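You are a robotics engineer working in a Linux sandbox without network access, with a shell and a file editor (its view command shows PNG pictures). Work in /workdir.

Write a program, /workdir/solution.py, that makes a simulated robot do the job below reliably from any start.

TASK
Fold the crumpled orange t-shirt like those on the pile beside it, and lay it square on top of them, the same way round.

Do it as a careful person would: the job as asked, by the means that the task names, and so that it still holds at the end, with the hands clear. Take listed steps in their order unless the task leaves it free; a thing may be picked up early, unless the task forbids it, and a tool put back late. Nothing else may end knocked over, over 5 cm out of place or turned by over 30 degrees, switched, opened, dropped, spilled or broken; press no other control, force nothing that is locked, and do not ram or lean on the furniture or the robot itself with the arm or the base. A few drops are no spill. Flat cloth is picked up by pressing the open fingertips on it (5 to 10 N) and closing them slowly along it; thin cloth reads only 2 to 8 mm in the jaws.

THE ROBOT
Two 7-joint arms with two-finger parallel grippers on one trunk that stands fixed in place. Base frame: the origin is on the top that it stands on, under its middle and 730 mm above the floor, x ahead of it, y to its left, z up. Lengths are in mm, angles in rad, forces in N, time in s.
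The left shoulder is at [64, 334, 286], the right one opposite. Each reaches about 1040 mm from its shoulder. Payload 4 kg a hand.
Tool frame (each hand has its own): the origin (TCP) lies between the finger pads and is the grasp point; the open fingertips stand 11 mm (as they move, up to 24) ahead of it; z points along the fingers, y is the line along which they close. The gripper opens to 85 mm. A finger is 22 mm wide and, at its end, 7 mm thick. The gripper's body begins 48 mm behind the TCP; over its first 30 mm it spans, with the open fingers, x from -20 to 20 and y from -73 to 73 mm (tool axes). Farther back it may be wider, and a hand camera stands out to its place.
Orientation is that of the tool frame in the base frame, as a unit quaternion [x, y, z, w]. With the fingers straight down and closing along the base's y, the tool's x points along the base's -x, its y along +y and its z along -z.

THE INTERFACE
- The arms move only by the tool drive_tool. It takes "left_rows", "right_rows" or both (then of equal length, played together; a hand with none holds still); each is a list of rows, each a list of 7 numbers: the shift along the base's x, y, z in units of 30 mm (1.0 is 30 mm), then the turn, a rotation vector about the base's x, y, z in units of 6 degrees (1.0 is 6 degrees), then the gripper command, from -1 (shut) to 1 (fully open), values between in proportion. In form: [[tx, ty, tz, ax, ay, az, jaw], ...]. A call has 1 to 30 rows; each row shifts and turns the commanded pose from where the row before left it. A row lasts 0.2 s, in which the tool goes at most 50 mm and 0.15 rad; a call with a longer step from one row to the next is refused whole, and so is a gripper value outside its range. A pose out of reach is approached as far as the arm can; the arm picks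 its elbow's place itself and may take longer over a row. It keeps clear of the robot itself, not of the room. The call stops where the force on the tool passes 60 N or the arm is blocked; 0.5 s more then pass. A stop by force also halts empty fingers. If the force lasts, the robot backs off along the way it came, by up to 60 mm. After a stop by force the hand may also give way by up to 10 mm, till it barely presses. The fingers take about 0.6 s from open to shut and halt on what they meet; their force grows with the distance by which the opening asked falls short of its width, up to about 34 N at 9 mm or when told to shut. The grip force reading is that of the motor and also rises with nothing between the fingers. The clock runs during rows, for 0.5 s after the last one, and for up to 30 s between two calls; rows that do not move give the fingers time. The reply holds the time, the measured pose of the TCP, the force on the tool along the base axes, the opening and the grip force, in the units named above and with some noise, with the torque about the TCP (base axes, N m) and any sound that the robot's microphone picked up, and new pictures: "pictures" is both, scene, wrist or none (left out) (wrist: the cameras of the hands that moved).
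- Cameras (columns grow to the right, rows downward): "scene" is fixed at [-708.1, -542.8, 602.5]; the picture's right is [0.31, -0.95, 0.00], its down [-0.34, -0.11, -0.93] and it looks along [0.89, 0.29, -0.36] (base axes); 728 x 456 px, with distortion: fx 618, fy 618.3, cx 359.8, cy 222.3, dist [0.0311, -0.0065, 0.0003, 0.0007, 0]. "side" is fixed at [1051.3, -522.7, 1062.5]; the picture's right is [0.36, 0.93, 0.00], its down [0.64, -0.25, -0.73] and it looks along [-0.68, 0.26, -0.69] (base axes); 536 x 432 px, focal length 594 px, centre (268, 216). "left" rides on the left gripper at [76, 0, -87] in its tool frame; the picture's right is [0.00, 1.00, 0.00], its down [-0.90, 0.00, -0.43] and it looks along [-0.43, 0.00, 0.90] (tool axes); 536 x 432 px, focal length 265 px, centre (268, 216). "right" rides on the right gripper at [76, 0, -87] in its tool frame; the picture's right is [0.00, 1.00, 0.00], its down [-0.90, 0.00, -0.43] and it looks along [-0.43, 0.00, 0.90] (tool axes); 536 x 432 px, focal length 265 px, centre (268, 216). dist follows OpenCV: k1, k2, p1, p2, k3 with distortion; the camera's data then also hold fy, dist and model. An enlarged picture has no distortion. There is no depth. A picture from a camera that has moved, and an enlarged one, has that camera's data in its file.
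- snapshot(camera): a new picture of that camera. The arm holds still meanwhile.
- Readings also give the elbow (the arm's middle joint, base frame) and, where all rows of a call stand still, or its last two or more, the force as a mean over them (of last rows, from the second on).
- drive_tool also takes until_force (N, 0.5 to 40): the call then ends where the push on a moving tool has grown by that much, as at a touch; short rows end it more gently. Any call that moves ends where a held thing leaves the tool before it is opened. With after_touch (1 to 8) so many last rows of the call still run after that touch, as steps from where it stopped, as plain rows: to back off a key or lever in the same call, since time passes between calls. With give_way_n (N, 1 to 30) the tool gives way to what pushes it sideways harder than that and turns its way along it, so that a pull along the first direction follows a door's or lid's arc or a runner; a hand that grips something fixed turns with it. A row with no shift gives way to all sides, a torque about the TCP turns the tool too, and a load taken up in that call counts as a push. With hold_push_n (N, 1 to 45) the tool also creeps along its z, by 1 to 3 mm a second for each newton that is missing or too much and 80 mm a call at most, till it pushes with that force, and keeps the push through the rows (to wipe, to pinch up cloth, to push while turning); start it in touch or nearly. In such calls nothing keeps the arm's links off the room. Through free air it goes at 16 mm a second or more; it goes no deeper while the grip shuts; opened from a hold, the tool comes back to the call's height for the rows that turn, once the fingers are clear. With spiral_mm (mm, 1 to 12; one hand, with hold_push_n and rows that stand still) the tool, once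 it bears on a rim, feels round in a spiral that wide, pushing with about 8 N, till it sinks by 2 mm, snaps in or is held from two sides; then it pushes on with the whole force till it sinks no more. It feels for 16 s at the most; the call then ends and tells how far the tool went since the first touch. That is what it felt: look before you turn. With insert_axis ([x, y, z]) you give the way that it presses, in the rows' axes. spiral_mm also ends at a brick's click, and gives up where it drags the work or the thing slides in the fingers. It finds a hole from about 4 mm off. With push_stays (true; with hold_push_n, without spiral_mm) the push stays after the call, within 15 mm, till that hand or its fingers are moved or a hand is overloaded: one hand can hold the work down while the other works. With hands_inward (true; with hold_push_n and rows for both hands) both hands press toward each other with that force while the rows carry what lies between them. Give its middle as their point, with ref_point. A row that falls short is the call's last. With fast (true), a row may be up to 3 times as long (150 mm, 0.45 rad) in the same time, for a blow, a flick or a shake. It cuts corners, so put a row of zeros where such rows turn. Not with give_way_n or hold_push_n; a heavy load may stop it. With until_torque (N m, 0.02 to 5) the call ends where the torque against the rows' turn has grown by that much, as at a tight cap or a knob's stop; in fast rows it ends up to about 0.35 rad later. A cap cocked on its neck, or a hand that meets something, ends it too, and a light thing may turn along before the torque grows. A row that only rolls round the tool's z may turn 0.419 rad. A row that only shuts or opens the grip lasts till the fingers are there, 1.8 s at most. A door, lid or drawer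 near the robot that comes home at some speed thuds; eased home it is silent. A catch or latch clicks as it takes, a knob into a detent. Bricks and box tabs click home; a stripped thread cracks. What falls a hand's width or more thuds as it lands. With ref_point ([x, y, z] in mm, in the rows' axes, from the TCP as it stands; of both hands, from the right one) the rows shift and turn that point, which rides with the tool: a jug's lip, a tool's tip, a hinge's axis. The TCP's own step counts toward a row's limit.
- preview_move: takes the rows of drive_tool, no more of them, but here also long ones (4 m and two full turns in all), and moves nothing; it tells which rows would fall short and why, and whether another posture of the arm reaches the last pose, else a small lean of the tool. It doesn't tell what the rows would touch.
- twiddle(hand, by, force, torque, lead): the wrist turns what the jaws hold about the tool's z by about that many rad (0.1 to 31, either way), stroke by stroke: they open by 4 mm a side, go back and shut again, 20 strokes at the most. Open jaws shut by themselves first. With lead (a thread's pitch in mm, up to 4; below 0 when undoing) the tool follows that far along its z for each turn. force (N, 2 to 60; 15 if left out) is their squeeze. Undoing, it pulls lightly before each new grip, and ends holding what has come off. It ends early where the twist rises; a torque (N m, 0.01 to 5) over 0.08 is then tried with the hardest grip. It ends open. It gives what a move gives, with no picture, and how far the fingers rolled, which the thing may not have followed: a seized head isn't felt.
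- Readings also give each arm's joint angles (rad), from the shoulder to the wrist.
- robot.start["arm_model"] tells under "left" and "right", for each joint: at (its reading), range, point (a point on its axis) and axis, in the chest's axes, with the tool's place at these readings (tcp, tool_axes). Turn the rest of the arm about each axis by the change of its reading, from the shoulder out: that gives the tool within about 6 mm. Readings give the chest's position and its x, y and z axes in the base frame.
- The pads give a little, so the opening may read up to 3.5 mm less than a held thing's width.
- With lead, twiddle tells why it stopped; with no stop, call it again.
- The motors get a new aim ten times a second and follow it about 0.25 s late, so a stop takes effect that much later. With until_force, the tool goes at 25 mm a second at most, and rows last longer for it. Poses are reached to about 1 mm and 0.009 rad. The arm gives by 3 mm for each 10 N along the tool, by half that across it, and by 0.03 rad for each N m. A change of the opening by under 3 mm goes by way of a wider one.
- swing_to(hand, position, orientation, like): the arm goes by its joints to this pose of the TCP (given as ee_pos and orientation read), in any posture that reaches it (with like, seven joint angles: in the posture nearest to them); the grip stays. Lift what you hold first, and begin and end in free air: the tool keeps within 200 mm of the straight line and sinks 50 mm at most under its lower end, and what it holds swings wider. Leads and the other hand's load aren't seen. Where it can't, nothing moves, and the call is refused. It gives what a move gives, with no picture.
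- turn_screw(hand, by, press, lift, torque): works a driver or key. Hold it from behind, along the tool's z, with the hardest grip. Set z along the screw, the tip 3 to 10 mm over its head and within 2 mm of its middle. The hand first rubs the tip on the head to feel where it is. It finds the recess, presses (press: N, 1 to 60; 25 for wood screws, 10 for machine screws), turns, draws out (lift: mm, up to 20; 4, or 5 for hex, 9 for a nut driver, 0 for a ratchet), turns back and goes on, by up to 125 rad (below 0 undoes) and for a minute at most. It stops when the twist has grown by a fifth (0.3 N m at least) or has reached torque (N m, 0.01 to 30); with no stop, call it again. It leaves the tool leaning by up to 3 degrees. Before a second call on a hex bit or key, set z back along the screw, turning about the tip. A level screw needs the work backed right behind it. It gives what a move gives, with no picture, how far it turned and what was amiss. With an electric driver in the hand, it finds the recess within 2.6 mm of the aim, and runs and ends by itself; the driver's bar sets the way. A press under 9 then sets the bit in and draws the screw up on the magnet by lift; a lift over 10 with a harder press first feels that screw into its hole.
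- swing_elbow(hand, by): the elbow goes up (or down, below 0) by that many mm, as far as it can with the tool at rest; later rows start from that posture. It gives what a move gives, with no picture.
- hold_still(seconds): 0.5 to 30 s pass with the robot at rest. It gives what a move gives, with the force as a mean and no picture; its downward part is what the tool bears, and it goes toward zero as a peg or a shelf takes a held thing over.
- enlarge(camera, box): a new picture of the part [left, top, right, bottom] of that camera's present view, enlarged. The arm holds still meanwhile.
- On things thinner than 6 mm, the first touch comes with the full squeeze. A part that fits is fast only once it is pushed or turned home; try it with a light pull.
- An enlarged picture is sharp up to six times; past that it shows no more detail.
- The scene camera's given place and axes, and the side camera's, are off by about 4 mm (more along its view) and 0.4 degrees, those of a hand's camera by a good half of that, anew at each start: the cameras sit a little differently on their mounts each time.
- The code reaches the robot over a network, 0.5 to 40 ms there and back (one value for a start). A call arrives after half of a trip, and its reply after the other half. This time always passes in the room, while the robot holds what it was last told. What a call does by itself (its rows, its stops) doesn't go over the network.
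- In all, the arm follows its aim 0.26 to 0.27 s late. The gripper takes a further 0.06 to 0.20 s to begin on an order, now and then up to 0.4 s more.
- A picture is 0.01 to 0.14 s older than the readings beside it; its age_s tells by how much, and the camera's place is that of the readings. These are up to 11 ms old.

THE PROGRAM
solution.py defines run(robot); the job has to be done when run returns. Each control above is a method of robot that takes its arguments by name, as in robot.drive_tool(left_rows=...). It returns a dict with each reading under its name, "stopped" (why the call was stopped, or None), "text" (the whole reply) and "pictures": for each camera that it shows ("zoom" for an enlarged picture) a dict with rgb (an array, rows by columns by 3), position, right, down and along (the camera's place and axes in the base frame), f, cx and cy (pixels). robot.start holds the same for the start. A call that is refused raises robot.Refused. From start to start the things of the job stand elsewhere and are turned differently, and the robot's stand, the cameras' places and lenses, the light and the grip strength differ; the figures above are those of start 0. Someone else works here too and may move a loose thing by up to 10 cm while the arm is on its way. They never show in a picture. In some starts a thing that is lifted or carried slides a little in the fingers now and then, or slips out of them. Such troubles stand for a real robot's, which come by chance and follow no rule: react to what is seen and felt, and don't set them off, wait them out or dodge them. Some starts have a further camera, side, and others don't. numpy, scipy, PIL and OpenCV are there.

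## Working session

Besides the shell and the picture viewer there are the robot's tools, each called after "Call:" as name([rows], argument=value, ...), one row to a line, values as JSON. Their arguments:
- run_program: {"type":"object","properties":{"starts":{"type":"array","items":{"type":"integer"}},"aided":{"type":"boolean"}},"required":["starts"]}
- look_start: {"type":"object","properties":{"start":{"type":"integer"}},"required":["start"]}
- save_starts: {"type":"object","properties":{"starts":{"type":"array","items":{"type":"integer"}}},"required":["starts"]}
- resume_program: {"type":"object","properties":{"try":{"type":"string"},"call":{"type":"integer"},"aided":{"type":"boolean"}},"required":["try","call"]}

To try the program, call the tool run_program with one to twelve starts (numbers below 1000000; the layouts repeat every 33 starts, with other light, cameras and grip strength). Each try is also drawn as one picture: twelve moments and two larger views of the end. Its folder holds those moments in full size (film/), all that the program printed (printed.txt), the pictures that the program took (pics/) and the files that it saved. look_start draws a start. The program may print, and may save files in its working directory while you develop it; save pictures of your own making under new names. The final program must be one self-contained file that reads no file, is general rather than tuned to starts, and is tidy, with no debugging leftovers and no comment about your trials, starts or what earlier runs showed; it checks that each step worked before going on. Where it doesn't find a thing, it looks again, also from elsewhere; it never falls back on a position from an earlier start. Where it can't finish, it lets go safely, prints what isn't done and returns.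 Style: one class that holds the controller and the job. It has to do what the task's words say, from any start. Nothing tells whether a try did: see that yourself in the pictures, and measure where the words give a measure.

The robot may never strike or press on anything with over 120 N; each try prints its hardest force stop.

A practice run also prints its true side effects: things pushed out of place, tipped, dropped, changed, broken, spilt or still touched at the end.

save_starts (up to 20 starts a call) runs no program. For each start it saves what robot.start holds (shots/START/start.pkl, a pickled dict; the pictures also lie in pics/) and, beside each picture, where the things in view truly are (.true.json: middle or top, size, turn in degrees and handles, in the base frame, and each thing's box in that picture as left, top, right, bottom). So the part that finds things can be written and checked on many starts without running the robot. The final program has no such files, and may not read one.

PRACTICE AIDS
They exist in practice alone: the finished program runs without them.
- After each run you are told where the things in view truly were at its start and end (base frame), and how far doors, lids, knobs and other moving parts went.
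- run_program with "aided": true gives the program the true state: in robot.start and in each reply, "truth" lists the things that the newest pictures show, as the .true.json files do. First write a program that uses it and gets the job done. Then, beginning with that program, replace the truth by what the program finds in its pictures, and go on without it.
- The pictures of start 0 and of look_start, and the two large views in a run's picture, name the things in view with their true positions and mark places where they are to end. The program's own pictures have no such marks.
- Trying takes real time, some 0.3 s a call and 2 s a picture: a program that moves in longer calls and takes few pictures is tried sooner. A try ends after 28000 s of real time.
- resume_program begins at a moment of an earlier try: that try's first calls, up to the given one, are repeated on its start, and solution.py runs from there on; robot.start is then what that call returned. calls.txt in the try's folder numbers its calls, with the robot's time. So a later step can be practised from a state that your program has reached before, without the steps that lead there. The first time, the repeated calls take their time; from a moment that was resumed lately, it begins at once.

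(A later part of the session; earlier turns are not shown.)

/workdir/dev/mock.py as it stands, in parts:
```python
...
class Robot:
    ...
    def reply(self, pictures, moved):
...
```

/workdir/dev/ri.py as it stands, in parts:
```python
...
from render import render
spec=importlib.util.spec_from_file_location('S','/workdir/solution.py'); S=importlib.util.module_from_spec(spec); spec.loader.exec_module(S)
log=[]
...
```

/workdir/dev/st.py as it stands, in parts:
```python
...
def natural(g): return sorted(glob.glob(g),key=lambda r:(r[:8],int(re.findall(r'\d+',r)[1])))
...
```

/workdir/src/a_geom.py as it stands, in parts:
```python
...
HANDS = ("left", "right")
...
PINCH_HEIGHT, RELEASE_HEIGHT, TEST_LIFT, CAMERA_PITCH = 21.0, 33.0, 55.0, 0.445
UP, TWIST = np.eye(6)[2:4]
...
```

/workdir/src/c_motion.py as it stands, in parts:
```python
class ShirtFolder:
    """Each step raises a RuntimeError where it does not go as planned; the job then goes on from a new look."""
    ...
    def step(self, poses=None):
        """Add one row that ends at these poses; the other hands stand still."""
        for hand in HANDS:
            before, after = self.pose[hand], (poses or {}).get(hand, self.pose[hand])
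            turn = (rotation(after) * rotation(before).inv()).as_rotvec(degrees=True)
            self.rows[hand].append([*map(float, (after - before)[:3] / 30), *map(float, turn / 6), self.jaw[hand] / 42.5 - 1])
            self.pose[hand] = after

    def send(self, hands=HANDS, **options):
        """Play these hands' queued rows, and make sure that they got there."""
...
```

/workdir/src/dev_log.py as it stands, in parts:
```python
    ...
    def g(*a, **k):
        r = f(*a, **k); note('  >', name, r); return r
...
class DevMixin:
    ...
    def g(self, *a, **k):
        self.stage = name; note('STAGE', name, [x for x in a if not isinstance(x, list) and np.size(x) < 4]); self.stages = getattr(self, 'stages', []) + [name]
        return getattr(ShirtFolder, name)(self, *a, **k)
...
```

```bash
cd /workdir; awk '/STAGE lay_on_pile/{f=1} f{print} /TROUBLE/{if(f)exit}' runs/027_start201/log.txt | grep -v TRUTH | cut -c1-250; grep "^pile\|^plans" runs/027_start201/log.txt | cut -c1-400
```

```text
STAGE lay_on_pile [array([495.23, -82.73,   2.75]), 0.0]
    option ['left', 'right'] [[385.5, -152.1, -0.4], [583.2, -233.7, -0.4]] -> [[659.5, -243.6, -0.8], [807.9, -390.7, -0.8]] 285 281 29.0 [64, 0]
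    option ['left', 'right'] [[384.8, -151.8, -0.4], [583.9, -234.0, 2.8]] -> [[659.5, -243.6, -0.8], [807.9, -390.7, 2.4]] 501 402 21.0 [0, 46]
    option ['left', 'right'] [[385.5, -152.1, -3.5], [583.2, -233.7, -0.4]] -> [[659.5, -243.6, -3.9], [807.9, -390.7, -0.8]] 12617 1741 -23.0 [34, 5]
#147 [3533 t=436.1 cpu 0.4] drive_tool n=10 {'pictures': 'wrist', 'fast': True}
     l [ 384. -152.   91.] [-0.4  0.  -0. ] err [-1.   0.4  0.1] 0.4 F[0.6, -0.5, -0.1] w85.2 g0.0 q[ 1.06  0.84  0.17  1.29 -0.15  1.02 -0.48] E20
     r [ 583. -234.   90.] [-0.39 -0.01  0.  ] err [-0.6 -0.5 -0.6] 0.4 F[0.4, 0.0, 1.0] w85.3 g0.1 q[ 0.39  0.76  0.37  1.5  -0.32  0.94 -0.32] E54
SHOT hover lay_on_pile 147
#148 [3575 t=439.8 cpu 0.0] drive_tool n=13 {}
     l [ 388. -152.   27.] [-0.39  0.01 -0.01] err [ 2.1 -0.3  7.2] 0.8 F[1.1, 1.7, 9.7] w4.2 g3.6 q[ 1.07  0.93  0.18  1.34 -0.18  0.88 -0.45] E25
     r [ 586. -234.   28.] [-0.39  0.    0.  ] err [ 2.6 -0.5  8.3] 0.5 F[-0.4, -0.2, 14.1] w6.8 g12.9 q[ 0.37  0.86  0.34  1.54 -0.36  0.8  -0.29] E58
#149 [3596 t=441.9 cpu 0.0] drive_tool n=4 {}
     l [ 385. -152.   76.] [-0.4  0.  -0. ] err [-0.2  0.   0.3] 0.4 F[0.8, -0.6, 0.9] w2.1 g24.4 q[ 1.07  0.86  0.18  1.3  -0.17  0.99 -0.46] E23
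     r [ 582. -234.   76.] [-0.39 -0.    0.  ] err [-0.9  0.2 -0.2] 0.3 F[-0.2, -0.8, 0.1] w6.1 g11.0 q[ 0.39  0.78  0.36  1.52 -0.32  0.9  -0.32] E57
  drape ['left', 'right'] [[659.5, -243.6, -0.8], [807.9, -390.7, -0.8]] least margin 29.0 at (np.int64(64), np.int64(0)) lean 1.09
#150 [3631 t=445.8 cpu 0.0] drive_tool n=13 {'pictures': 'wrist', 'fast': True}
     l [ 402. -124.  264.] [-0.4  0.  -0. ] err [-289.7   87.5 -203.6] 57.8 F[-0.5, -0.8, -0.3] w2.1 g24.2 q[ 0.51  0.86 -1.05  1.04  0.72  1.58 -0.96] E149
     r [ 600. -196.  318.] [-0.39 -0.   -0.  ] err [-239.8  163.1 -149.3] 50.4 F[0.0, 0.7, -1.3] w6.1 g10.7 q[ 0.43  0.62  0.42  0.98 -0.24  1.58 -0.49] E42
     ! left hand out of reach, approached as far as the arm can: row 5 (row 5: the arm would meet the other arm; short by 56.0 mm and 0.0 rad)
TROUBLE an arm fell short of its aim
pile [ 810.95 -251.55    2.36] 57.2 {'name': 'folded orange t-shirt', 'centre': [814.0, -251.0, 52.0], 'size': [215.0, 244.0, 21.0], 'yaw': 45.0, 'tilt': 0, 'foot_top_z': [41.0, 62.0]}
plans 2.9 {('left', 'right'): (np.float64(7197.499054435963), array([513.  , -90.  ,   2.76])), ('right', 'left'): (np.float64(8091.311433151559), array([470.  , -88.  ,   1.38]))} {'right': (np.float64(8005.379734905408), array([ 485.  , -142.  ,   -2.24]), array([ 392.  , -111.  ,    3.06])), 'left': (np.float64(8959.75457587164), array([411.  , -64.  ,   2.66]), array([310.  , -91.  ,   1.92]))
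```

```bash
cd /workdir; cat > dev/gf.py <<'E'
import sys,re; sys.path.insert(0,'dev')
from st import natural
for run in [r for g in sys.argv[1].split(',') for r in natural('runs/'+g)]:
    try: L=open(run+'/log.txt').read().split('\n')
    except: continue
    out=[]; n=None; st=''; prev={}
    for l in L:
        if l.startswith('STAGE'): st=l.split()[1][0]
        m=re.match(r'#\d+ .* drive_tool n=(\d+) (.*)',l)
        if m: n=(int(m[1]),m[2])
        m=re.match(r'     ([lr]) \[(.*?)\].* w(\S+) g(\S+)',l)
        if m:
            z=float(m[2].split()[2]); w,g=float(m[3]),float(m[4])
            if n==(4,'{}') and z<100 and 1.2<w<12: out.append('%s%s %.1f/%.0f>%.0f'%(st,m[1],w,prev[m[1]],g))
            prev[m[1]]=g
    print(run[5:],' | '.join(out[:9]))
E
python3 dev/gf.py '027_*,025_*,020_*,019_*' | cut -c1-190
```

```text
027_start190 pr 3.3/43>42 | pr 7.1/17>16 | sl 3.3/6>43 | pr 2.8/9>43 | pr 2.7/6>43 | pr 5.5/11>4 | sl 6.4/12>10 | hl 2.6/6>43 | hr 4.3/8>7
027_start191 pr 4.8/5>5 | pr 4.8/6>4 | sl 6.1/14>12 | hl 3.8/7>4 | hr 4.8/18>44 | pr 3.6/6>6 | pr 6.4/13>10 | sl 5.5/7>4 | pr 3.3/10>10
027_start192 pr 3.0/4>34 | sl 4.0/5>34 | pr 3.2/35>35 | sl 7.0/11>9 | pr 3.2/4>35 | pr 4.9/6>5 | sl 5.9/9>8 | pr 2.5/35>34 | sl 1.7/35>35
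027_start193 pr 3.8/4>29 | sl 2.0/29>29 | sl 2.5/4>29 | hl 3.1/5>29 | hr 3.3/4>29
027_start194 pr 4.3/9>8 | sl 2.4/18>18 | hl 3.7/12>12 | hr 4.2/8>8 | sl 3.6/41>41 | hl 3.7/13>13 | hr 2.8/26>26
027_start195 pr 4.2/12>12 | sl 2.0/40>39 | hl 3.9/13>12 | hr 4.0/10>10 | sr 3.7/13>11 | pr 3.4/4>40 | sl 5.1/8>5 | hl 4.5/11>11 | hr 4.0/12>12
027_start196 pr 5.3/6>5 | sl 3.0/5>4 | hl 3.5/25>25 | hr 4.8/5>4 | pr 3.4/5>24 | sl 6.4/11>10 | pr 7.8/11>10 | pr 3.8/7>24 | pr 2.5/6>24
027_start197 pr 4.0/6>6 | sl 2.1/36>36 | hl 4.0/10>10 | hr 4.0/12>12 | ll 5.5/8>5 | lr 4.9/12>36 | pr 4.4/7>4 | sl 6.5/16>15 | pr 1.9/5>36
027_start199 pl 3.2/43>44 | sr 2.0/5>44 | hl 4.2/10>10 | hr 4.6/6>5 | ll 4.2/10>44 | lr 6.2/15>13 | pr 5.2/12>7 | sl 4.4/7>6 | pl 6.7/16>14
027_start201 pr 4.5/7>6 | sl 2.2/4>4 | hl 6.0/5>3 | hr 3.1/25>25 | sl 2.1/6>25 | pr 2.3/24>25 | sl 5.3/13>24 | pr 2.9/11>11 | pr 5.9/14>12
027_start304 pr 4.3/5>4 | sl 2.0/3>26 | hl 5.0/6>4 | hr 4.5/7>6 | ll 7.5/10>8 | lr 6.3/6>5
027_start337 pr 3.1/25>24 | sl 2.9/11>11 | hl 4.7/7>6 | hr 3.9/8>7 | ll 3.1/35>35 | lr 7.1/14>12
025_start172 pr 3.3/8>8 | sl 2.0/9>9 | hl 4.1/8>7 | hl 4.1/7>8 | hl 4.1/7>7 | hl 4.5/39>39 | hr 4.3/12>11 | ll 6.8/17>15 | lr 6.2/13>11
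025_start173 pr 3.3/6>23 | pr 6.2/6>4 | sl 6.4/9>6 | hl 3.2/5>24 | hr 2.8/2>23
025_start176 pr 5.5/4>3 | pr 5.5/2>3 | sl 2.0/3>20 | hl 4.0/20>20 | hr 3.5/21>21
025_start178 pr 5.0/4>4 | sl 2.1/4>33 | sr 5.7/8>5 | pr 2.3/5>34 | sl 3.9/7>6 | sr 4.2/6>4 | pr 3.1/34>33 | sl 3.4/8>33 | sr 3.6/5>34
025_start182 pr 3.2/34>34 | sl 2.2/34>34 | hl 2.9/6>34 | hr 5.2/6>4 | pr 3.3/6>34 | sl 6.9/9>6 | pr 5.1/7>5 | sl 2.0/3>34
025_start183 pr 4.6/5>5 | sl 2.3/21>21 | hl 3.8/7>8 | hr 4.8/5>3 | sr 5.2/11>21 | pr 4.7/7>21 | sl 2.8/5>3 | pr 4.2/9>22 | sl 3.6/21>21
025_start185 pr 3.9/7>8 | sl 2.3/9>9 | hl 3.9/14>12 | hr 3.7/15>14 | ll 4.7/18>45 | lr 4.2/45>45 | pr 4.5/45>44 | sl 3.8/45>45 | pr 4.3/10>10
025_start186 pr 4.3/7>7 | pr 3.1/4>43 | sl 4.4/8>6 | sr 3.8/43>43 | sl 3.1/10>9 | hl 4.6/6>4 | hr 4.4/6>6
025_start188 pl 4.3/7>6 | sr 1.7/5>35 | hl 3.1/5>35 | hr 4.6/6>5 | ll 7.0/11>6 | lr 6.8/12>10 | pr 4.9/6>5 | sl 3.1/5>35 | pr 4.3/5>4
025_start205 pr 3.1/22>20 | sl 1.8/2>21 | hl 4.1/3>3 | hl 4.1/2>3 | hl 4.1/2>3 | hl 3.4/3>20 | hr 3.3/21>21 | ll 6.7/8>6 | lr 6.8/13>10
025_start238 pr 2.2/12>12 | sl 2.0/41>41 | hl 3.1/42>42 | hl 3.1/42>42 | hl 3.1/41>42 | hl 3.3/8>7 | hr 4.4/5>4 | ll 6.5/15>14 | lr 6.4/13>10
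025_start271 pr 1.6/41>41 | sl 1.8/41>41 | hl 4.2/6>4 | hl 3.1/4>40 | hl 3.1/40>41 | hl 3.2/6>41 | hr 3.2/5>41 | ll 7.0/9>4 | lr 6.1/6>4
019_start100 pl 3.6/3>27 | sr 2.0/27>27 | hl 3.2/4>27 | hr 3.6/27>26 | ll 6.5/9>4 | lr 6.7/8>7
019_start101 pr 4.3/5>5 | sl 2.2/33>34 | hl 3.2/6>34 | hr 3.4/4>34 | ll 7.1/8>6 | lr 6.0/9>6
019_start102 pr 3.6/2>20 | sl 2.0/2>21 | hl 4.0/6>21 | hr 3.4/7>21 | ll 7.3/10>9 | lr 7.2/9>7
019_start104 pr 4.7/7>6 | sl 2.2/39>39 | hl 3.8/7>5 | hr 4.3/5>4 | ll 6.5/13>12 | lr 6.0/14>13
019_start108 pr 4.9/6>5 | sl 2.4/4>3 | hl 3.2/26>26 | hr 4.5/6>3 | ll 6.7/7>5 | lr 5.6/6>5
019_start110 pr 4.7/4>3 | sl 2.3/5>4 | hl 4.4/6>4 | hr 3.4/23>24 | ll 6.4/12>10 | lr 4.6/9>23
019_start116 
019_start118 pr 4.3/10>11 | sl 2.5/5>4 | hl 3.4/35>35 | hr 4.3/8>7 | ll 6.8/12>8 | lr 6.9/12>10
019_start120 pr 3.7/28>29 | sl 2.2/3>29 | hl 5.6/6>3 | hr 5.4/5>3 | ll 7.3/9>7 | lr 3.4/5>28
019_start122 pr 5.6/5>4 | pr 3.8/16>23 | pr 6.3/22>20 | pr 6.3/22>20 | pr 4.0/6>24 | pr 6.7/21>19
019_start123 pr 4.1/4>5 | sl 2.0/35>34 | hl 3.0/4>35 | hr 3.3/5>35 | ll 5.9/7>5 | lr 7.1/10>7
019_start126 pr 3.4/11>10 | sl 4.2/42>42 | hl 3.3/13>11 | hr 4.9/8>7 | ll 6.2/15>14 | lr 4.5/11>42
```

```bash
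cd /workdir; sed -n 20,28p runs/027_start201/calls.txt | cut -c1-200; cat > dev/e17.py <<'E'


def run(robot):
    f = ShirtFolder(robot)
    grips = {h: f.pose[h] - 70 * UP for h in HANDS}
    def show(tag): print(tag, f.reply['t'], [(f.reply[h + '_width'], f.reply[h + '_grasp_force'], f.reply[h + '_wrist_force'][2]) for h in HANDS])
    def close(widths, tag):
        f.jaw.update(dict.fromkeys(HANDS, 38.0))
        for height in (55, 35, 12, 0): f.step({h: g + height * UP for h, g in grips.items()})
        for k, w in enumerate(widths):
            f.jaw.update(dict.fromkeys(HANDS, w))
            f.step({h: g - k / len(widths) * UP + 0.005 * (-1) ** k * TWIST for h, g in grips.items()})
        f.send(); show(tag)
    def lift():
        for share in (0.06, 0.2, 0.5, 1): f.step({h: g + share * TEST_LIFT * UP for h, g in grips.items()})
        f.send(); show('  lifted')
    def order(*ws):
        for w in ws: f.jaw.update(dict.fromkeys(HANDS, w)); f.step()
        f.send(); show('  order %s' % (ws,))
    @BODY@
E
cat > dev/x.sh <<'E'
#!/bin/sh
cd /workdir; cat src/a_geom.py src/b_sight.py src/c_motion.py src/d_job.py dev/e17.py > solution.py
python3 - "$1" <<'PY'
import sys
t=open('solution.py').read(); open('solution.py','w').write(t.replace('@BODY@',sys.argv[1]))
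PY
E
chmod +x dev/x.sh; dev/x.sh 'close(np.linspace(38,0,9),"as now"); order(0,0); order(0.5,0.5,0,0); order(3.5,3.5,0,0); lift()'; tail -3 solution.py
```

```text
20 67.7 s drive_tool
21 70.4 s drive_tool
22 73.2 s drive_tool
23 76.6 s drive_tool
24 77.9 s drive_tool
25 80.4 s drive_tool
26 80.4 s snapshot
27 80.4 s snapshot
28 81.5 s hold_still
        for w in ws: f.jaw.update(dict.fromkeys(HANDS, w)); f.step()
        f.send(); show('  order %s' % (ws,))
    close(np.linspace(38,0,9),"as now"); order(0,0); order(0.5,0.5,0,0); order(3.5,3.5,0,0); lift()
```

```bash
cd /workdir && ls && wc -l src/* && cat dev/x.sh && cat dev/e17.py && cat fin.sh mk.sh
```

```text
dev
fin.sh
mk.sh
old
pics
runs
shots
solution.py
src
start0
  320 src/a_geom.py
  230 src/b_sight.py
  138 src/c_motion.py
  498 src/d_job.py
  111 src/dev_log.py
 1297 total
#!/bin/sh
cd /workdir; cat src/a_geom.py src/b_sight.py src/c_motion.py src/d_job.py dev/e17.py > solution.py
python3 - "$1" <<'PY'
import sys
t=open('solution.py').read(); open('solution.py','w').write(t.replace('@BODY@',sys.argv[1]))
PY


def run(robot):
    f = ShirtFolder(robot)
    grips = {h: f.pose[h] - 70 * UP for h in HANDS}
    def show(tag): print(tag, f.reply['t'], [(f.reply[h + '_width'], f.reply[h + '_grasp_force'], f.reply[h + '_wrist_force'][2]) for h in HANDS])
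    def close(widths, tag):
        f.jaw.update(dict.fromkeys(HANDS, 38.0))
        for height in (55, 35, 12, 0): f.step({h: g + height * UP for h, g in grips.items()})
        for k, w in enumerate(widths):
            f.jaw.update(dict.fromkeys(HANDS, w))
            f.step({h: g - k / len(widths) * UP + 0.005 * (-1) ** k * TWIST for h, g in grips.items()})
        f.send(); show(tag)
    def lift():
        for share in (0.06, 0.2, 0.5, 1): f.step({h: g + share * TEST_LIFT * UP for h, g in grips.items()})
        f.send(); show('  lifted')
    def order(*ws):
        for w in ws: f.jaw.update(dict.fromkeys(HANDS, w)); f.step()
        f.send(); show('  order %s' % (ws,))
    @BODY@
#!/bin/sh
cd /workdir
cat src/a_geom.py src/b_sight.py src/c_motion.py src/d_job.py > solution.py
printf '\n\ndef run(robot):\n    ShirtFolder(robot).run()\n' >> solution.py
python3 -m pyflakes solution.py 2>/dev/null; python3 -c "import ast;ast.parse(open('solution.py').read())"; wc solution.py
#!/bin/sh
# mk.sh eN [starts...]: the starts get variants 0, 1, ... in this order
cd /workdir; e=$1; shift
cat src/a_geom.py src/b_sight.py src/c_motion.py src/d_job.py src/dev_log.py dev/$e.py > solution.py
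python3 - "$@" <<'PY'
import sys,pickle
keys=[[*map(float,(s:=pickle.load(open(f'shots/{n}/start.pkl','rb')))['left_ee_pos']),*map(float,s['right_ee_pos'])] for n in sys.argv[1:]]
t=open('solution.py').read(); open('solution.py','w').write(t.replace('@KEYS@',repr(keys)))
PY
```

```bash
cd /workdir && cat src/c_motion*
```

```text
class ShirtFolder:
    """Each step raises a RuntimeError where it does not go as planned; the job then goes on from a new look."""

    def __init__(self, robot):
        self.robot, self.reply = robot, dict(robot.start)
        self.pose, self.jaw, self.rows = {}, {}, {}
        self.take_bearings()
        self.area, self.table = grid((300, 0), 900, 5.0), None
        self.pile, self.pile_top = None, 60.0
        self.shirt, self.corner, self.known, self.halved = None, None, None, None
        self.state, self.lays, self.failures = "loose", 0, 0
        self.pictures, self.openings, self.halvings = [], {}, {}

    # ---- moving ----

    def call(self, name, **arguments):
        reply = getattr(self.robot, name)(**arguments)
        self.reply.update(reply)
        return reply

    def measured(self, hand):
        point = np.array(self.reply[hand + "_ee_pos"], float)
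        turn = Rotation.from_quat(self.reply[hand + "_orientation"])
        z = turn.apply([0, 0, 1])
        lean = np.arccos(np.clip(-z[2], -1, 1)) * heading(bearing(z))
        x = (Rotation.from_rotvec([-lean[1], lean[0], 0]) * turn).apply([1, 0, 0])
        outward = azimuth(hand, point - HAND_LENGTH * z)
        return np.array([*point, outward + wrap(bearing(x) - outward), *lean])

    def take_bearings(self):
        """Drop the queued rows, and go on from where the hands and the fingers really are."""
        for hand in HANDS:
            width = min(float(self.reply[hand + "_width"]), 85.0)
            self.pose[hand], self.jaw[hand], self.rows[hand] = self.measured(hand), width * (width > 12), []

    def queue(self, ways, pace=48.0, ramp=1):
        """Add rows that follow the ways at up to pace mm a row, easing in and out over ramp rows."""
        turn = 0.14 if pace < 50 else 0.25
        effort = 1e-6
        for hand, way in ways.items():
            outward = azimuth(hand, way[:, :3] - HAND_LENGTH * tool_axes(way)[2])
            way[1:, 3] = np.clip(way[:, 3], outward - 2.9, outward + 2.9)[1:]
            turns = rotation(way)
            effort = np.maximum.reduce([effort + np.zeros(len(way) - 1), length(np.diff(way[:, :3], axis=0)) / pace,
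                                        (turns[1:] * turns[:-1].inv()).magnitude() / turn, np.abs(np.diff(outward)) / 0.25])
        spent = np.concatenate([[0], np.cumsum(effort)])
        for count in itertools.count(1):
            rank = np.arange(1, count + 1)
            speeds = np.minimum(1, np.minimum(rank, rank[::-1]) / (ramp + 1))
            if speeds.sum() >= spent[-1]:
                break
        for mark in np.cumsum(speeds) * spent[-1] / speeds.sum():
            self.step({hand: np.array([np.interp(mark, spent, part) for part in way.T]) for hand, way in ways.items()})

    def step(self, poses=None):
        """Add one row that ends at these poses; the other hands stand still."""
        for hand in HANDS:
            before, after = self.pose[hand], (poses or {}).get(hand, self.pose[hand])
            turn = (rotation(after) * rotation(before).inv()).as_rotvec(degrees=True)
            self.rows[hand].append([*map(float, (after - before)[:3] / 30), *map(float, turn / 6), self.jaw[hand] / 42.5 - 1])
            self.pose[hand] = after

    def send(self, hands=HANDS, **options):
        """Play these hands' queued rows, and make sure that they got there."""
        rows, self.rows = self.rows, {hand: [] for hand in HANDS}
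        count, short, pushed = len(rows["left"]), False, "hold_push_n" in options
        for part in np.array_split(np.arange(count), 1 + count // 21) if count else ():
            batch = {hand + "_rows": [rows[hand][index] for index in part] for hand in hands}
            steps = np.concatenate(list(batch.values()))
            fast = length(steps[:, :3]).max() > 1.65 or length(steps[:, 3:6]).max() > 1.42
            reply = self.call("drive_tool", **batch, **(options if part[-1] == count - 1 else {}), **({"fast": True} if fast else {}))
            if reply["stopped"]:
                raise RuntimeError(reply["stopped"])
            short = "out of reach" in reply["text"]
            if short:
                break
        if not pushed and max(length(self.measured(hand)[:3] - self.pose[hand][:3]) for hand in HANDS) > 25:
            raise RuntimeError("an arm fell short of its aim")
        if short or pushed:
            self.pose.update({hand: self.measured(hand) for hand in hands})

    def travel(self, goals, pace=90.0, ramp=1):
        """Queue a way round the robot's own parts; where both hands cannot go at once, they take turns."""
        ends, turns = {**self.pose, **goals}, ORDERS if len(goals) == 2 else ()
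        options = [[goals], *([{first: ends[first]}, {second: ends[second]}] for first, second in turns),
                   *([{second: self.aside(second)}, {first: ends[first]}, {second: ends[second]}] for first, second in turns)]
        spare, legs, enough = -np.inf, [], min(20, clearance(self.pose) - 5, clearance(ends) - 5)
        for option in options:
            poses, tried = self.pose, []
            for leg in option:
                ways = {hand: swung(hand, poses[hand], end) for hand, end in leg.items()}
                tried.append(cleared(poses, ways, self.slack, self.pile_top + 70))
                poses = {**poses, **leg}
            spare, legs = max((spare, legs), (min(least for _, least in tried), [ways for ways, _ in tried]), key=lambda plan: plan[0])
            if spare >= enough:
                break
        if spare < min(-20, clearance(self.pose) - 10):
            raise RuntimeError("there is no free way for the arms")
        for ways in legs:
            self.queue(ways, pace, ramp)

    def shift(self, hands, offset, pace=48.0):
        self.queue({hand: np.array([self.pose[hand], self.pose[hand] + [*offset, 0, 0, 0]]) for hand in hands}, pace, 0)

    def follow(self, hand, points, yaw, pace=48.0, ramp=1):
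        """Queue a way along points, on which the hand turns to this yaw."""
        points = np.vstack([self.pose[hand][:3], points])
        points = ndimage.zoom(points, (24 / len(points), 1), order=1)
        way = led(hand, points, self.pose[hand], posed(hand, points[-1, :2], points[-1, 2], yaw), np.linspace(0, 1, len(points)))
        self.queue(cleared(self.pose, {hand: way}, self.slack)[0], pace, ramp)

    def swing(self, hand, pose):
        """Go by the joints to a pose, and arrive with the elbow up; where that is refused, stay."""
        wrist, side = pose[:3] - HAND_LENGTH * tool_axes(pose)[2], -np.sign(SHOULDER[hand][1])
        _, upper, fore = elbow_angles(length(wrist[:2] - SHOULDER[hand][:2]), wrist[2] - SHOULDER[hand][2])
        turn = azimuth(hand, wrist)
        like = [side * turn, np.pi / 2 - upper, 0, upper - fore, 0, fore + np.pi / 2 - length(pose[4:]), side * (pose[3] - turn)]
        with contextlib.suppress(self.robot.Refused):
            self.call("swing_to", hand=hand, position=pose[:3].tolist(), orientation=rotation(pose).as_quat().tolist(),
                      like=[float(angle) for angle in like])
            self.pose[hand] = self.measured(hand)

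    def straighten(self):
        """Bring elbows that have wandered back up, since the ways are planned for that posture."""
        for hand in HANDS:
            pose = self.pose[hand]
            if self.jaw[hand] and pose[2] > 250 and abs(self.reply[hand + "_joint angles"][2]) > 0.7:
                self.swing(hand, pose)
            if length(arm_shape(hand, pose)[0][1] - self.reply[hand + "_elbow"]) > 100:
                with contextlib.suppress(self.robot.Refused):
                    self.call("swing_elbow", hand=hand, by=300)

    @staticmethod
    def aside(hand):
        return outlook(hand, 0.25 * np.sign(SHOULDER[hand][1]), 450.0, 0.3, 520.0)
```

```bash
cd /workdir && cat src/d_job.py | head -260
```

```text
    # ---- gripping ----

    def pinch(self, grips, opening, others=None):
        """Make sure from above that the cloth is still there, press the open fingertips on it, close them slowly and lift."""
        self.look({hand: grip + 70 * UP for hand, grip in grips.items()}, others)
        if not self.failures:
            self.check_unmoved(grips)
        empty, on_pile = list(grips), any(grip[2] > self.pile_top for grip in grips.values())
        for _ in range(3):
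            self.jaw.update(dict.fromkeys(empty, opening))
            for height in (55, 35, 12, 0):
                self.step({hand: grip + height * UP for hand, grip in grips.items()})
            if on_pile:
                self.send()
            for share in np.linspace(0, 1, 9):
                self.jaw.update(dict.fromkeys(empty, opening * (1 - share)))
                self.step({hand: grips[hand] - share * UP + 0.005 * np.cos(8 * np.pi * share) * TWIST for hand in empty})
            if on_pile:
                self.send(grips, hold_push_n=8)
            else:
                self.send()
            for share in (0.06, 0.2, 0.5, 1):
                self.step({hand: grip + share * TEST_LIFT * UP for hand, grip in grips.items()})
            try:
                self.send()
            except RuntimeError:
                self.take_bearings()
                if all(map(self.holds, grips)):
                    raise
            empty, opening = [hand for hand in grips if not self.holds(hand)], opening + 8
            if not empty:
                return
            self.jaw.update(dict.fromkeys(empty, opening))
            self.queue({hand: np.array([self.pose[hand], grip + TEST_LIFT * UP]) for hand, grip in grips.items()})
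        self.release(grips)
        self.send()
        raise RuntimeError("the fingers do not get hold of the cloth")

    def holds(self, hand):
        return self.jaw[hand] == 0 and self.reply[hand + "_width"] > 1.2

    def check_hold(self, *hands):
        if not all(map(self.holds, hands)):
            raise RuntimeError("the cloth slipped out of the fingers")

    def release(self, hands, opening=24.0):
        """Open the fingers and draw the hands back along them."""
        self.step()
        self.jaw.update(dict.fromkeys(hands, opening))
        self.step()
        self.step()
        back = {hand: [*-60 * tool_axes(self.pose[hand])[2], 0, 0, 0] for hand in hands}
        self.queue({hand: np.array([self.pose[hand], self.pose[hand] + back[hand]]) for hand in hands}, 31.0, 0)

    def drape(self, ways, pace, outcome):
        """Carry the cloth to its site, lay it down leg by leg and let go. A site on the pile moves with the pile."""
        self.state = "loose"
        self.queue({hand: way[:TRANSIT + 1] for hand, way in ways.items()}, 65.0, 2)
        self.send(pictures="wrist")
        self.check_hold(*ways)
        self.state, self.pictures = outcome, [self.sorted_out(hand) for hand in HANDS]
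        self.straighten()
        shift = self.follow_pile()
        if outcome == "laid" and shift.any():
            self.shift(HANDS, (*shift, 0))
            ways, self.shirt = {hand: way + [*shift, 0, 0, 0, 0] for hand, way in ways.items()}, self.shirt + shift
        ways = self.over_pile(ways)
        for first in range(TRANSIT, len(ways["left"]) - 1, LEG):
            self.queue({hand: way[first:first + LEG + 1] for hand, way in ways.items()}, pace)
            if len(self.rows["left"]) > 10:
                self.send()
        self.release(HANDS)
        self.send()

    # ---- looking ----

    def look(self, poses, others=None):
        """Take the open hands to these poses and keep their pictures, with the robot itself masked out."""
        self.jaw.update(dict.fromkeys(poses, 85.0))
        self.travel({**(others or {}), **poses})
        self.send(pictures="wrist")
        self.pictures = [self.sorted_out(hand) for hand in poses]
        self.straighten()
        return self.pictures

    def sorted_out(self, hand):
        picture = dict(self.reply["pictures"][hand])
        other = arm_shape(OTHER[hand], self.pose[OTHER[hand]])[0]
        robot = own_fingers(picture) | hidden(picture, other, ARM_RADII + 5)
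        return {**picture, "materials": materials(picture) * ~robot[..., None], "light": tints(picture)[..., 2].copy()}

    def look_at(self, point, hand=None, **view):
        hand = hand or handier(point)
        return self.look({hand: vantage(hand, point, **view)}, {OTHER[hand]: self.aside(OTHER[hand])})

    def inside(self, points):
        """How far points lie inside the table's edge."""
        return sample(self.table + 1000, self.area, points) - 1000

    def off_pile(self, points):
        return beyond(points, self.pile, PACKET)

    def lowest(self, points):
        """How low a hand may let go of the cloth, for the pile's sake."""
        return self.pile_top + RELEASE_HEIGHT - 2 * np.maximum(self.off_pile(points) - 35, 0)

    def shirt_map(self, centre, reach, z=6.0):
        """Cells round a place at height z, the shirt on them, a field (1 on it, -1 off it, 0 unknown) and its print."""
        cells = grid(centre, reach)
        cloth, bare, printed = cloth_map(self.pictures, cells, z)
        if z < self.pile_top:
            for picture, height in itertools.product(self.pictures, np.linspace(z, self.pile_top, 3)):
                eye = np.asarray(picture["position"])
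                cloth &= self.off_pile(cells + (eye[:2] - cells) * (height - z) / (eye[2] - z)) > 14
        inside = self.inside(cells)
        cloth = biggest(cloth & (inside > -60), inside > 0)
        field = cloth * 1.0 - (bare & (inside > 0))
        self.known = cells, field, z
        return cells, cloth, field, printed

    def check_unmoved(self, grips):
        cells, field, z = self.known
        for grip in grips.values():
            near = length(cells - grip[:2]) < 60
            orange, wood, _ = np.any([layers(picture, cells[near][None], z) for picture in self.pictures], 0)[:, 0]
            agreement = (orange * 1.0 - wood) * field[near]
            if (agreement < 0).sum() > 0.3 * max((agreement != 0).sum(), 300):
                raise RuntimeError("the shirt has been moved")

    def follow_pile(self):
        """Where the last pictures show bare wood in the pile's place, find the pile anew. Tell how far it has gone."""
        cells = grid(self.pile[:2], 300)
        cloth, bare, _ = cloth_map(self.pictures, cells, self.pile_top - 8)
        if bare[np.abs(self.off_pile(cells) + 20) < 10].mean() < 0.12:
            return np.zeros(2)
        frame, _ = fit_outline(cells, cloth * 1.0 - bare, OUTLINE, self.pile[2] + np.array([-0.1, 0, 0.1]))
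        shift, self.pile = frame[:2] - self.pile[:2], np.array([*frame[:2], self.pile[2]])
        return shift

    def see_pile(self, place):
        """Look at the print on the pile from two sides, which tells its frame and its height. Tell whether it is there."""
        hand, cells, sightings = handier(place), grid(place, 260), []
        for views, side in enumerate((-80, 80, 0)):
            picture, = self.look_at(place + side * heading(azimuth(hand, place) + np.pi / 2), hand, z=330.0, ahead=80.0)
            cloth, _, printed = cloth_map([picture], cells, self.pile_top)
            frame, match = find_print(cells, printed)
            off = beyond(cells, frame, PACKET)
            if match > 0.25 and cloth[off < -10].mean() > 0.8 and cloth[np.abs(off - 45) < 15].mean() < 0.5:
                sightings.append((picture["position"], [*placed([WORDS], frame)[0], self.pile_top]))
            if len(sightings) == 2:
                break
            if len(sightings) < views:
                return False
        *words, top = crossing(*np.swapaxes(sightings, 0, 1))
        self.pile_top += 0.6 * (top - self.pile_top)
        self.pile = np.array([*placed([-WORDS], (*words, frame[2]))[0], frame[2]])
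        return True

    def survey(self):
        """Find the table, the pile and the shirt, looking in more directions until all are seen."""
        seen, cells = [], grid((300, 0), 900, 5.0)
        for hand in HANDS:
            self.swing(hand, outlook(hand, -0.45 * np.sign(SHOULDER[hand][1]), 260.0, 0.5, 500.0))
        for turn, radius, lean in ((-0.45, 260.0, 0.5), (0.45, 300.0, 0.6), (1.2, 240.0, 0.3), (-1.55, 160.0, 0.22)):
            seen += self.look({hand: outlook(hand, turn * np.sign(SHOULDER[hand][1]), radius, lean, 500.0) for hand in HANDS})
            self.table = depth_inside(table_map(seen, self.area), 5.0)
            cloth, _, printed = cloth_map(seen, cells, 30.0)
            labels, count = ndimage.label(ndimage.binary_opening(cloth & (self.inside(cells) > -150), iterations=5))
            heaps = sorted((labels == label for label in range(1, count + 1)), key=lambda heap: -heap.sum())[:3]
            heaps = [heap for heap in heaps if heap.sum() > 500]
            if len(heaps) > 1 and turn != -0.45 and not self.failures:
                break
        for heap in sorted(heaps, key=lambda heap: -(printed & heap).sum()):
            if self.see_pile(cells[heap].mean(0)):
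                break
        else:
            raise RuntimeError("the pile is not to be seen")
        self.pictures = seen = seen + self.pictures
        cells, cloth, _, _ = self.shirt_map((300, 0), 900, 15.0)
        if (self.inside(cells[cloth]) > 0).sum() < 1500:
            raise RuntimeError("the shirt is not to be seen")
        self.shirt = cells[cloth].mean(0)
        seen += self.look_at(self.shirt, ahead=60.0)
        self.table = depth_inside(table_map(seen, self.area, (self.off_pile(self.area) < 15) | cloth[::2, ::2], 120.0), 5.0)
        self.plan()

    # ---- planning ----

    def slack(self, poses):
        """The arms' margins, also to the pile and to whatever may stand beside the table, away from the pile."""
        found = [margins(poses)]
        for hand, pose in poses.items() if self.pile is not None else ():
            centres, radii = arm_shape(hand, pose)[0][..., 4:, :], ARM_RADII[4:]
            xy, above = centres[..., :2], centres[..., 2] - radii
            inside, off = self.inside(xy) - radii, self.off_pile(xy) - radii
            beside = np.minimum(np.maximum(inside + 40, above - 220), np.maximum(inside + 130, above - 430))
            found += [np.maximum(beside, np.minimum(280 - off, above)), np.maximum(off, 3 * (above - self.pile_top - 8))]
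        return joined(found)

    def strain(self, frames, moment):
        """What it costs the arms to be at this moment in each of the frames; a z of 0 stands for a pinch."""
        poses, aims, costs = {}, {}, 0
        for hand, (across, along, z, turn, tilt) in moment.items():
            xy, tipped = np.moveaxis(placed([(across, along), np.add((across, along), tilt)], frames), 1, 0)
            yaw = facing(hand, xy, frames[:, 2] + turn, 2.6)
            costs += lack(xy[:, :1], min(80, self.pile[0] - 200) if z else 80)
            if z:
                poses[hand] = posed(hand, xy, np.maximum(z, self.lowest(xy)), yaw)
                costs += 1500 * length(poses[hand][:, 4:]) ** 2
                poses[hand][:, 4:] += tipped - xy
            else:
                aims[hand] = xy, yaw
        grips = pinch_poses(aims)
        return costs + sum(6000 * length(grip[:, 4:]) ** 2 for grip in grips.values()) + lack(self.slack({**poses, **grips}), 40)

    def site(self, cloth, overhang, stages, near):
        """The cost and the best frame for a step with these moments, if possible near another frame.

        cloth: the points that the shirt covers, each of which may pass the edge of the free table by its overhang.
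        """
        trunk = trunk_distance(np.dstack([self.area, np.full(self.table.shape, 50)]))
        free = np.minimum.reduce([self.table, np.maximum(self.off_pile(self.area) - 15, -30), 2 * trunk]) + 1000

        def best_of(frames):
            room = sample(free, self.area, placed(cloth, frames)) - 1000
            costs = (80 * lack(room + overhang, 0) + 2 * (np.maximum(20 - room, 0) ** 2).sum(-1)) / len(cloth)
            turn = np.abs(wrap(frames[:, 2] - near[2]))
            costs += 400 * turn ** 2 + 6000 * np.maximum(turn - 1.3, 0) ** 2 + 0.004 * length(frames[:, :2] - near[:2]) ** 2
            for moment, count in zip(stages, itertools.chain((4000, 1500), itertools.repeat(700))):
                keep = np.argsort(costs)[:count]
                frames, costs = frames[keep], costs[keep] + self.strain(frames[keep], moment)
            return costs.min(), frames[np.argmin(costs)]

        origins = self.area[::7, ::7][(self.table[::7, ::7] > -10) & (self.area[::7, ::7, 0] > 40) & (length(self.area[::7, ::7]) < 750)]
        cost, frame = best_of(np.array([(*xy, angle) for xy in origins for angle in np.arange(-np.pi, np.pi, 0.2)]))
        for step in (12.0, 4.0):
            cost, frame = best_of(frame + np.array(list(itertools.product(range(-3, 4), repeat=3))) * step * [1, 1, 0.005])
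        return cost, frame

    def plan(self):
        """Choose where on the table each step takes place, from the last one back to the first."""
        def last_cost(option):
            return sum(self.strain(self.pile[None], moment)[0] for moment in moments(*option, SIDE_STEPS[[0, 1, -1]] + self.pile_top * np.array([0, 1, 0])))

        pinch = [(0, 0, 0)]
        lasts = sorted(itertools.product(ORDERS, map(side_holds, SIDES)), key=last_cost)[:2]
        cloth = covering(HALVED)
        overhangs = [np.interp(cloth[:, 0] * np.sign(holds[0, 0]), (-215, -130, -95, 135, 215), (28, 24, -15, -15, 40)) for _, holds in lasts]
        for hands in ORDERS:
            stages = moments(hands, SHOULDER_HOLDS, HALVING_STEPS[[-1, 2, 0]], np.pi / 2)
            sites = [self.site(cloth, overhang, moments(*last, pinch) + stages, self.pile) for last, overhang in zip(lasts, overhangs)]
            self.halvings[hands] = min(((cost + last_cost(last), frame) for (cost, frame), last in zip(sites, lasts)), key=lambda site: site[0])

        cloth = covering(np.vstack([(175, -290), (250, -9), SHOULDERS[1:]]))
        overhang = np.minimum(60, 0.7 * length(cloth - np.clip(cloth, SHOULDER_HOLDS[1], SHOULDER_HOLDS[0])) - 45)
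        trail, level = covering(TRAIL), (0, 0)
        for hem, top in ORDERS:
            sites = []
            for hands, (later, halving) in self.halvings.items():
                stages = moments(hands, SHOULDER_HOLDS, pinch, np.pi / 2) + moments((hem, top), DIAGONAL_HOLDS, blend(*DIAGONAL_STEPS, (1, 0, 0.5)))
```

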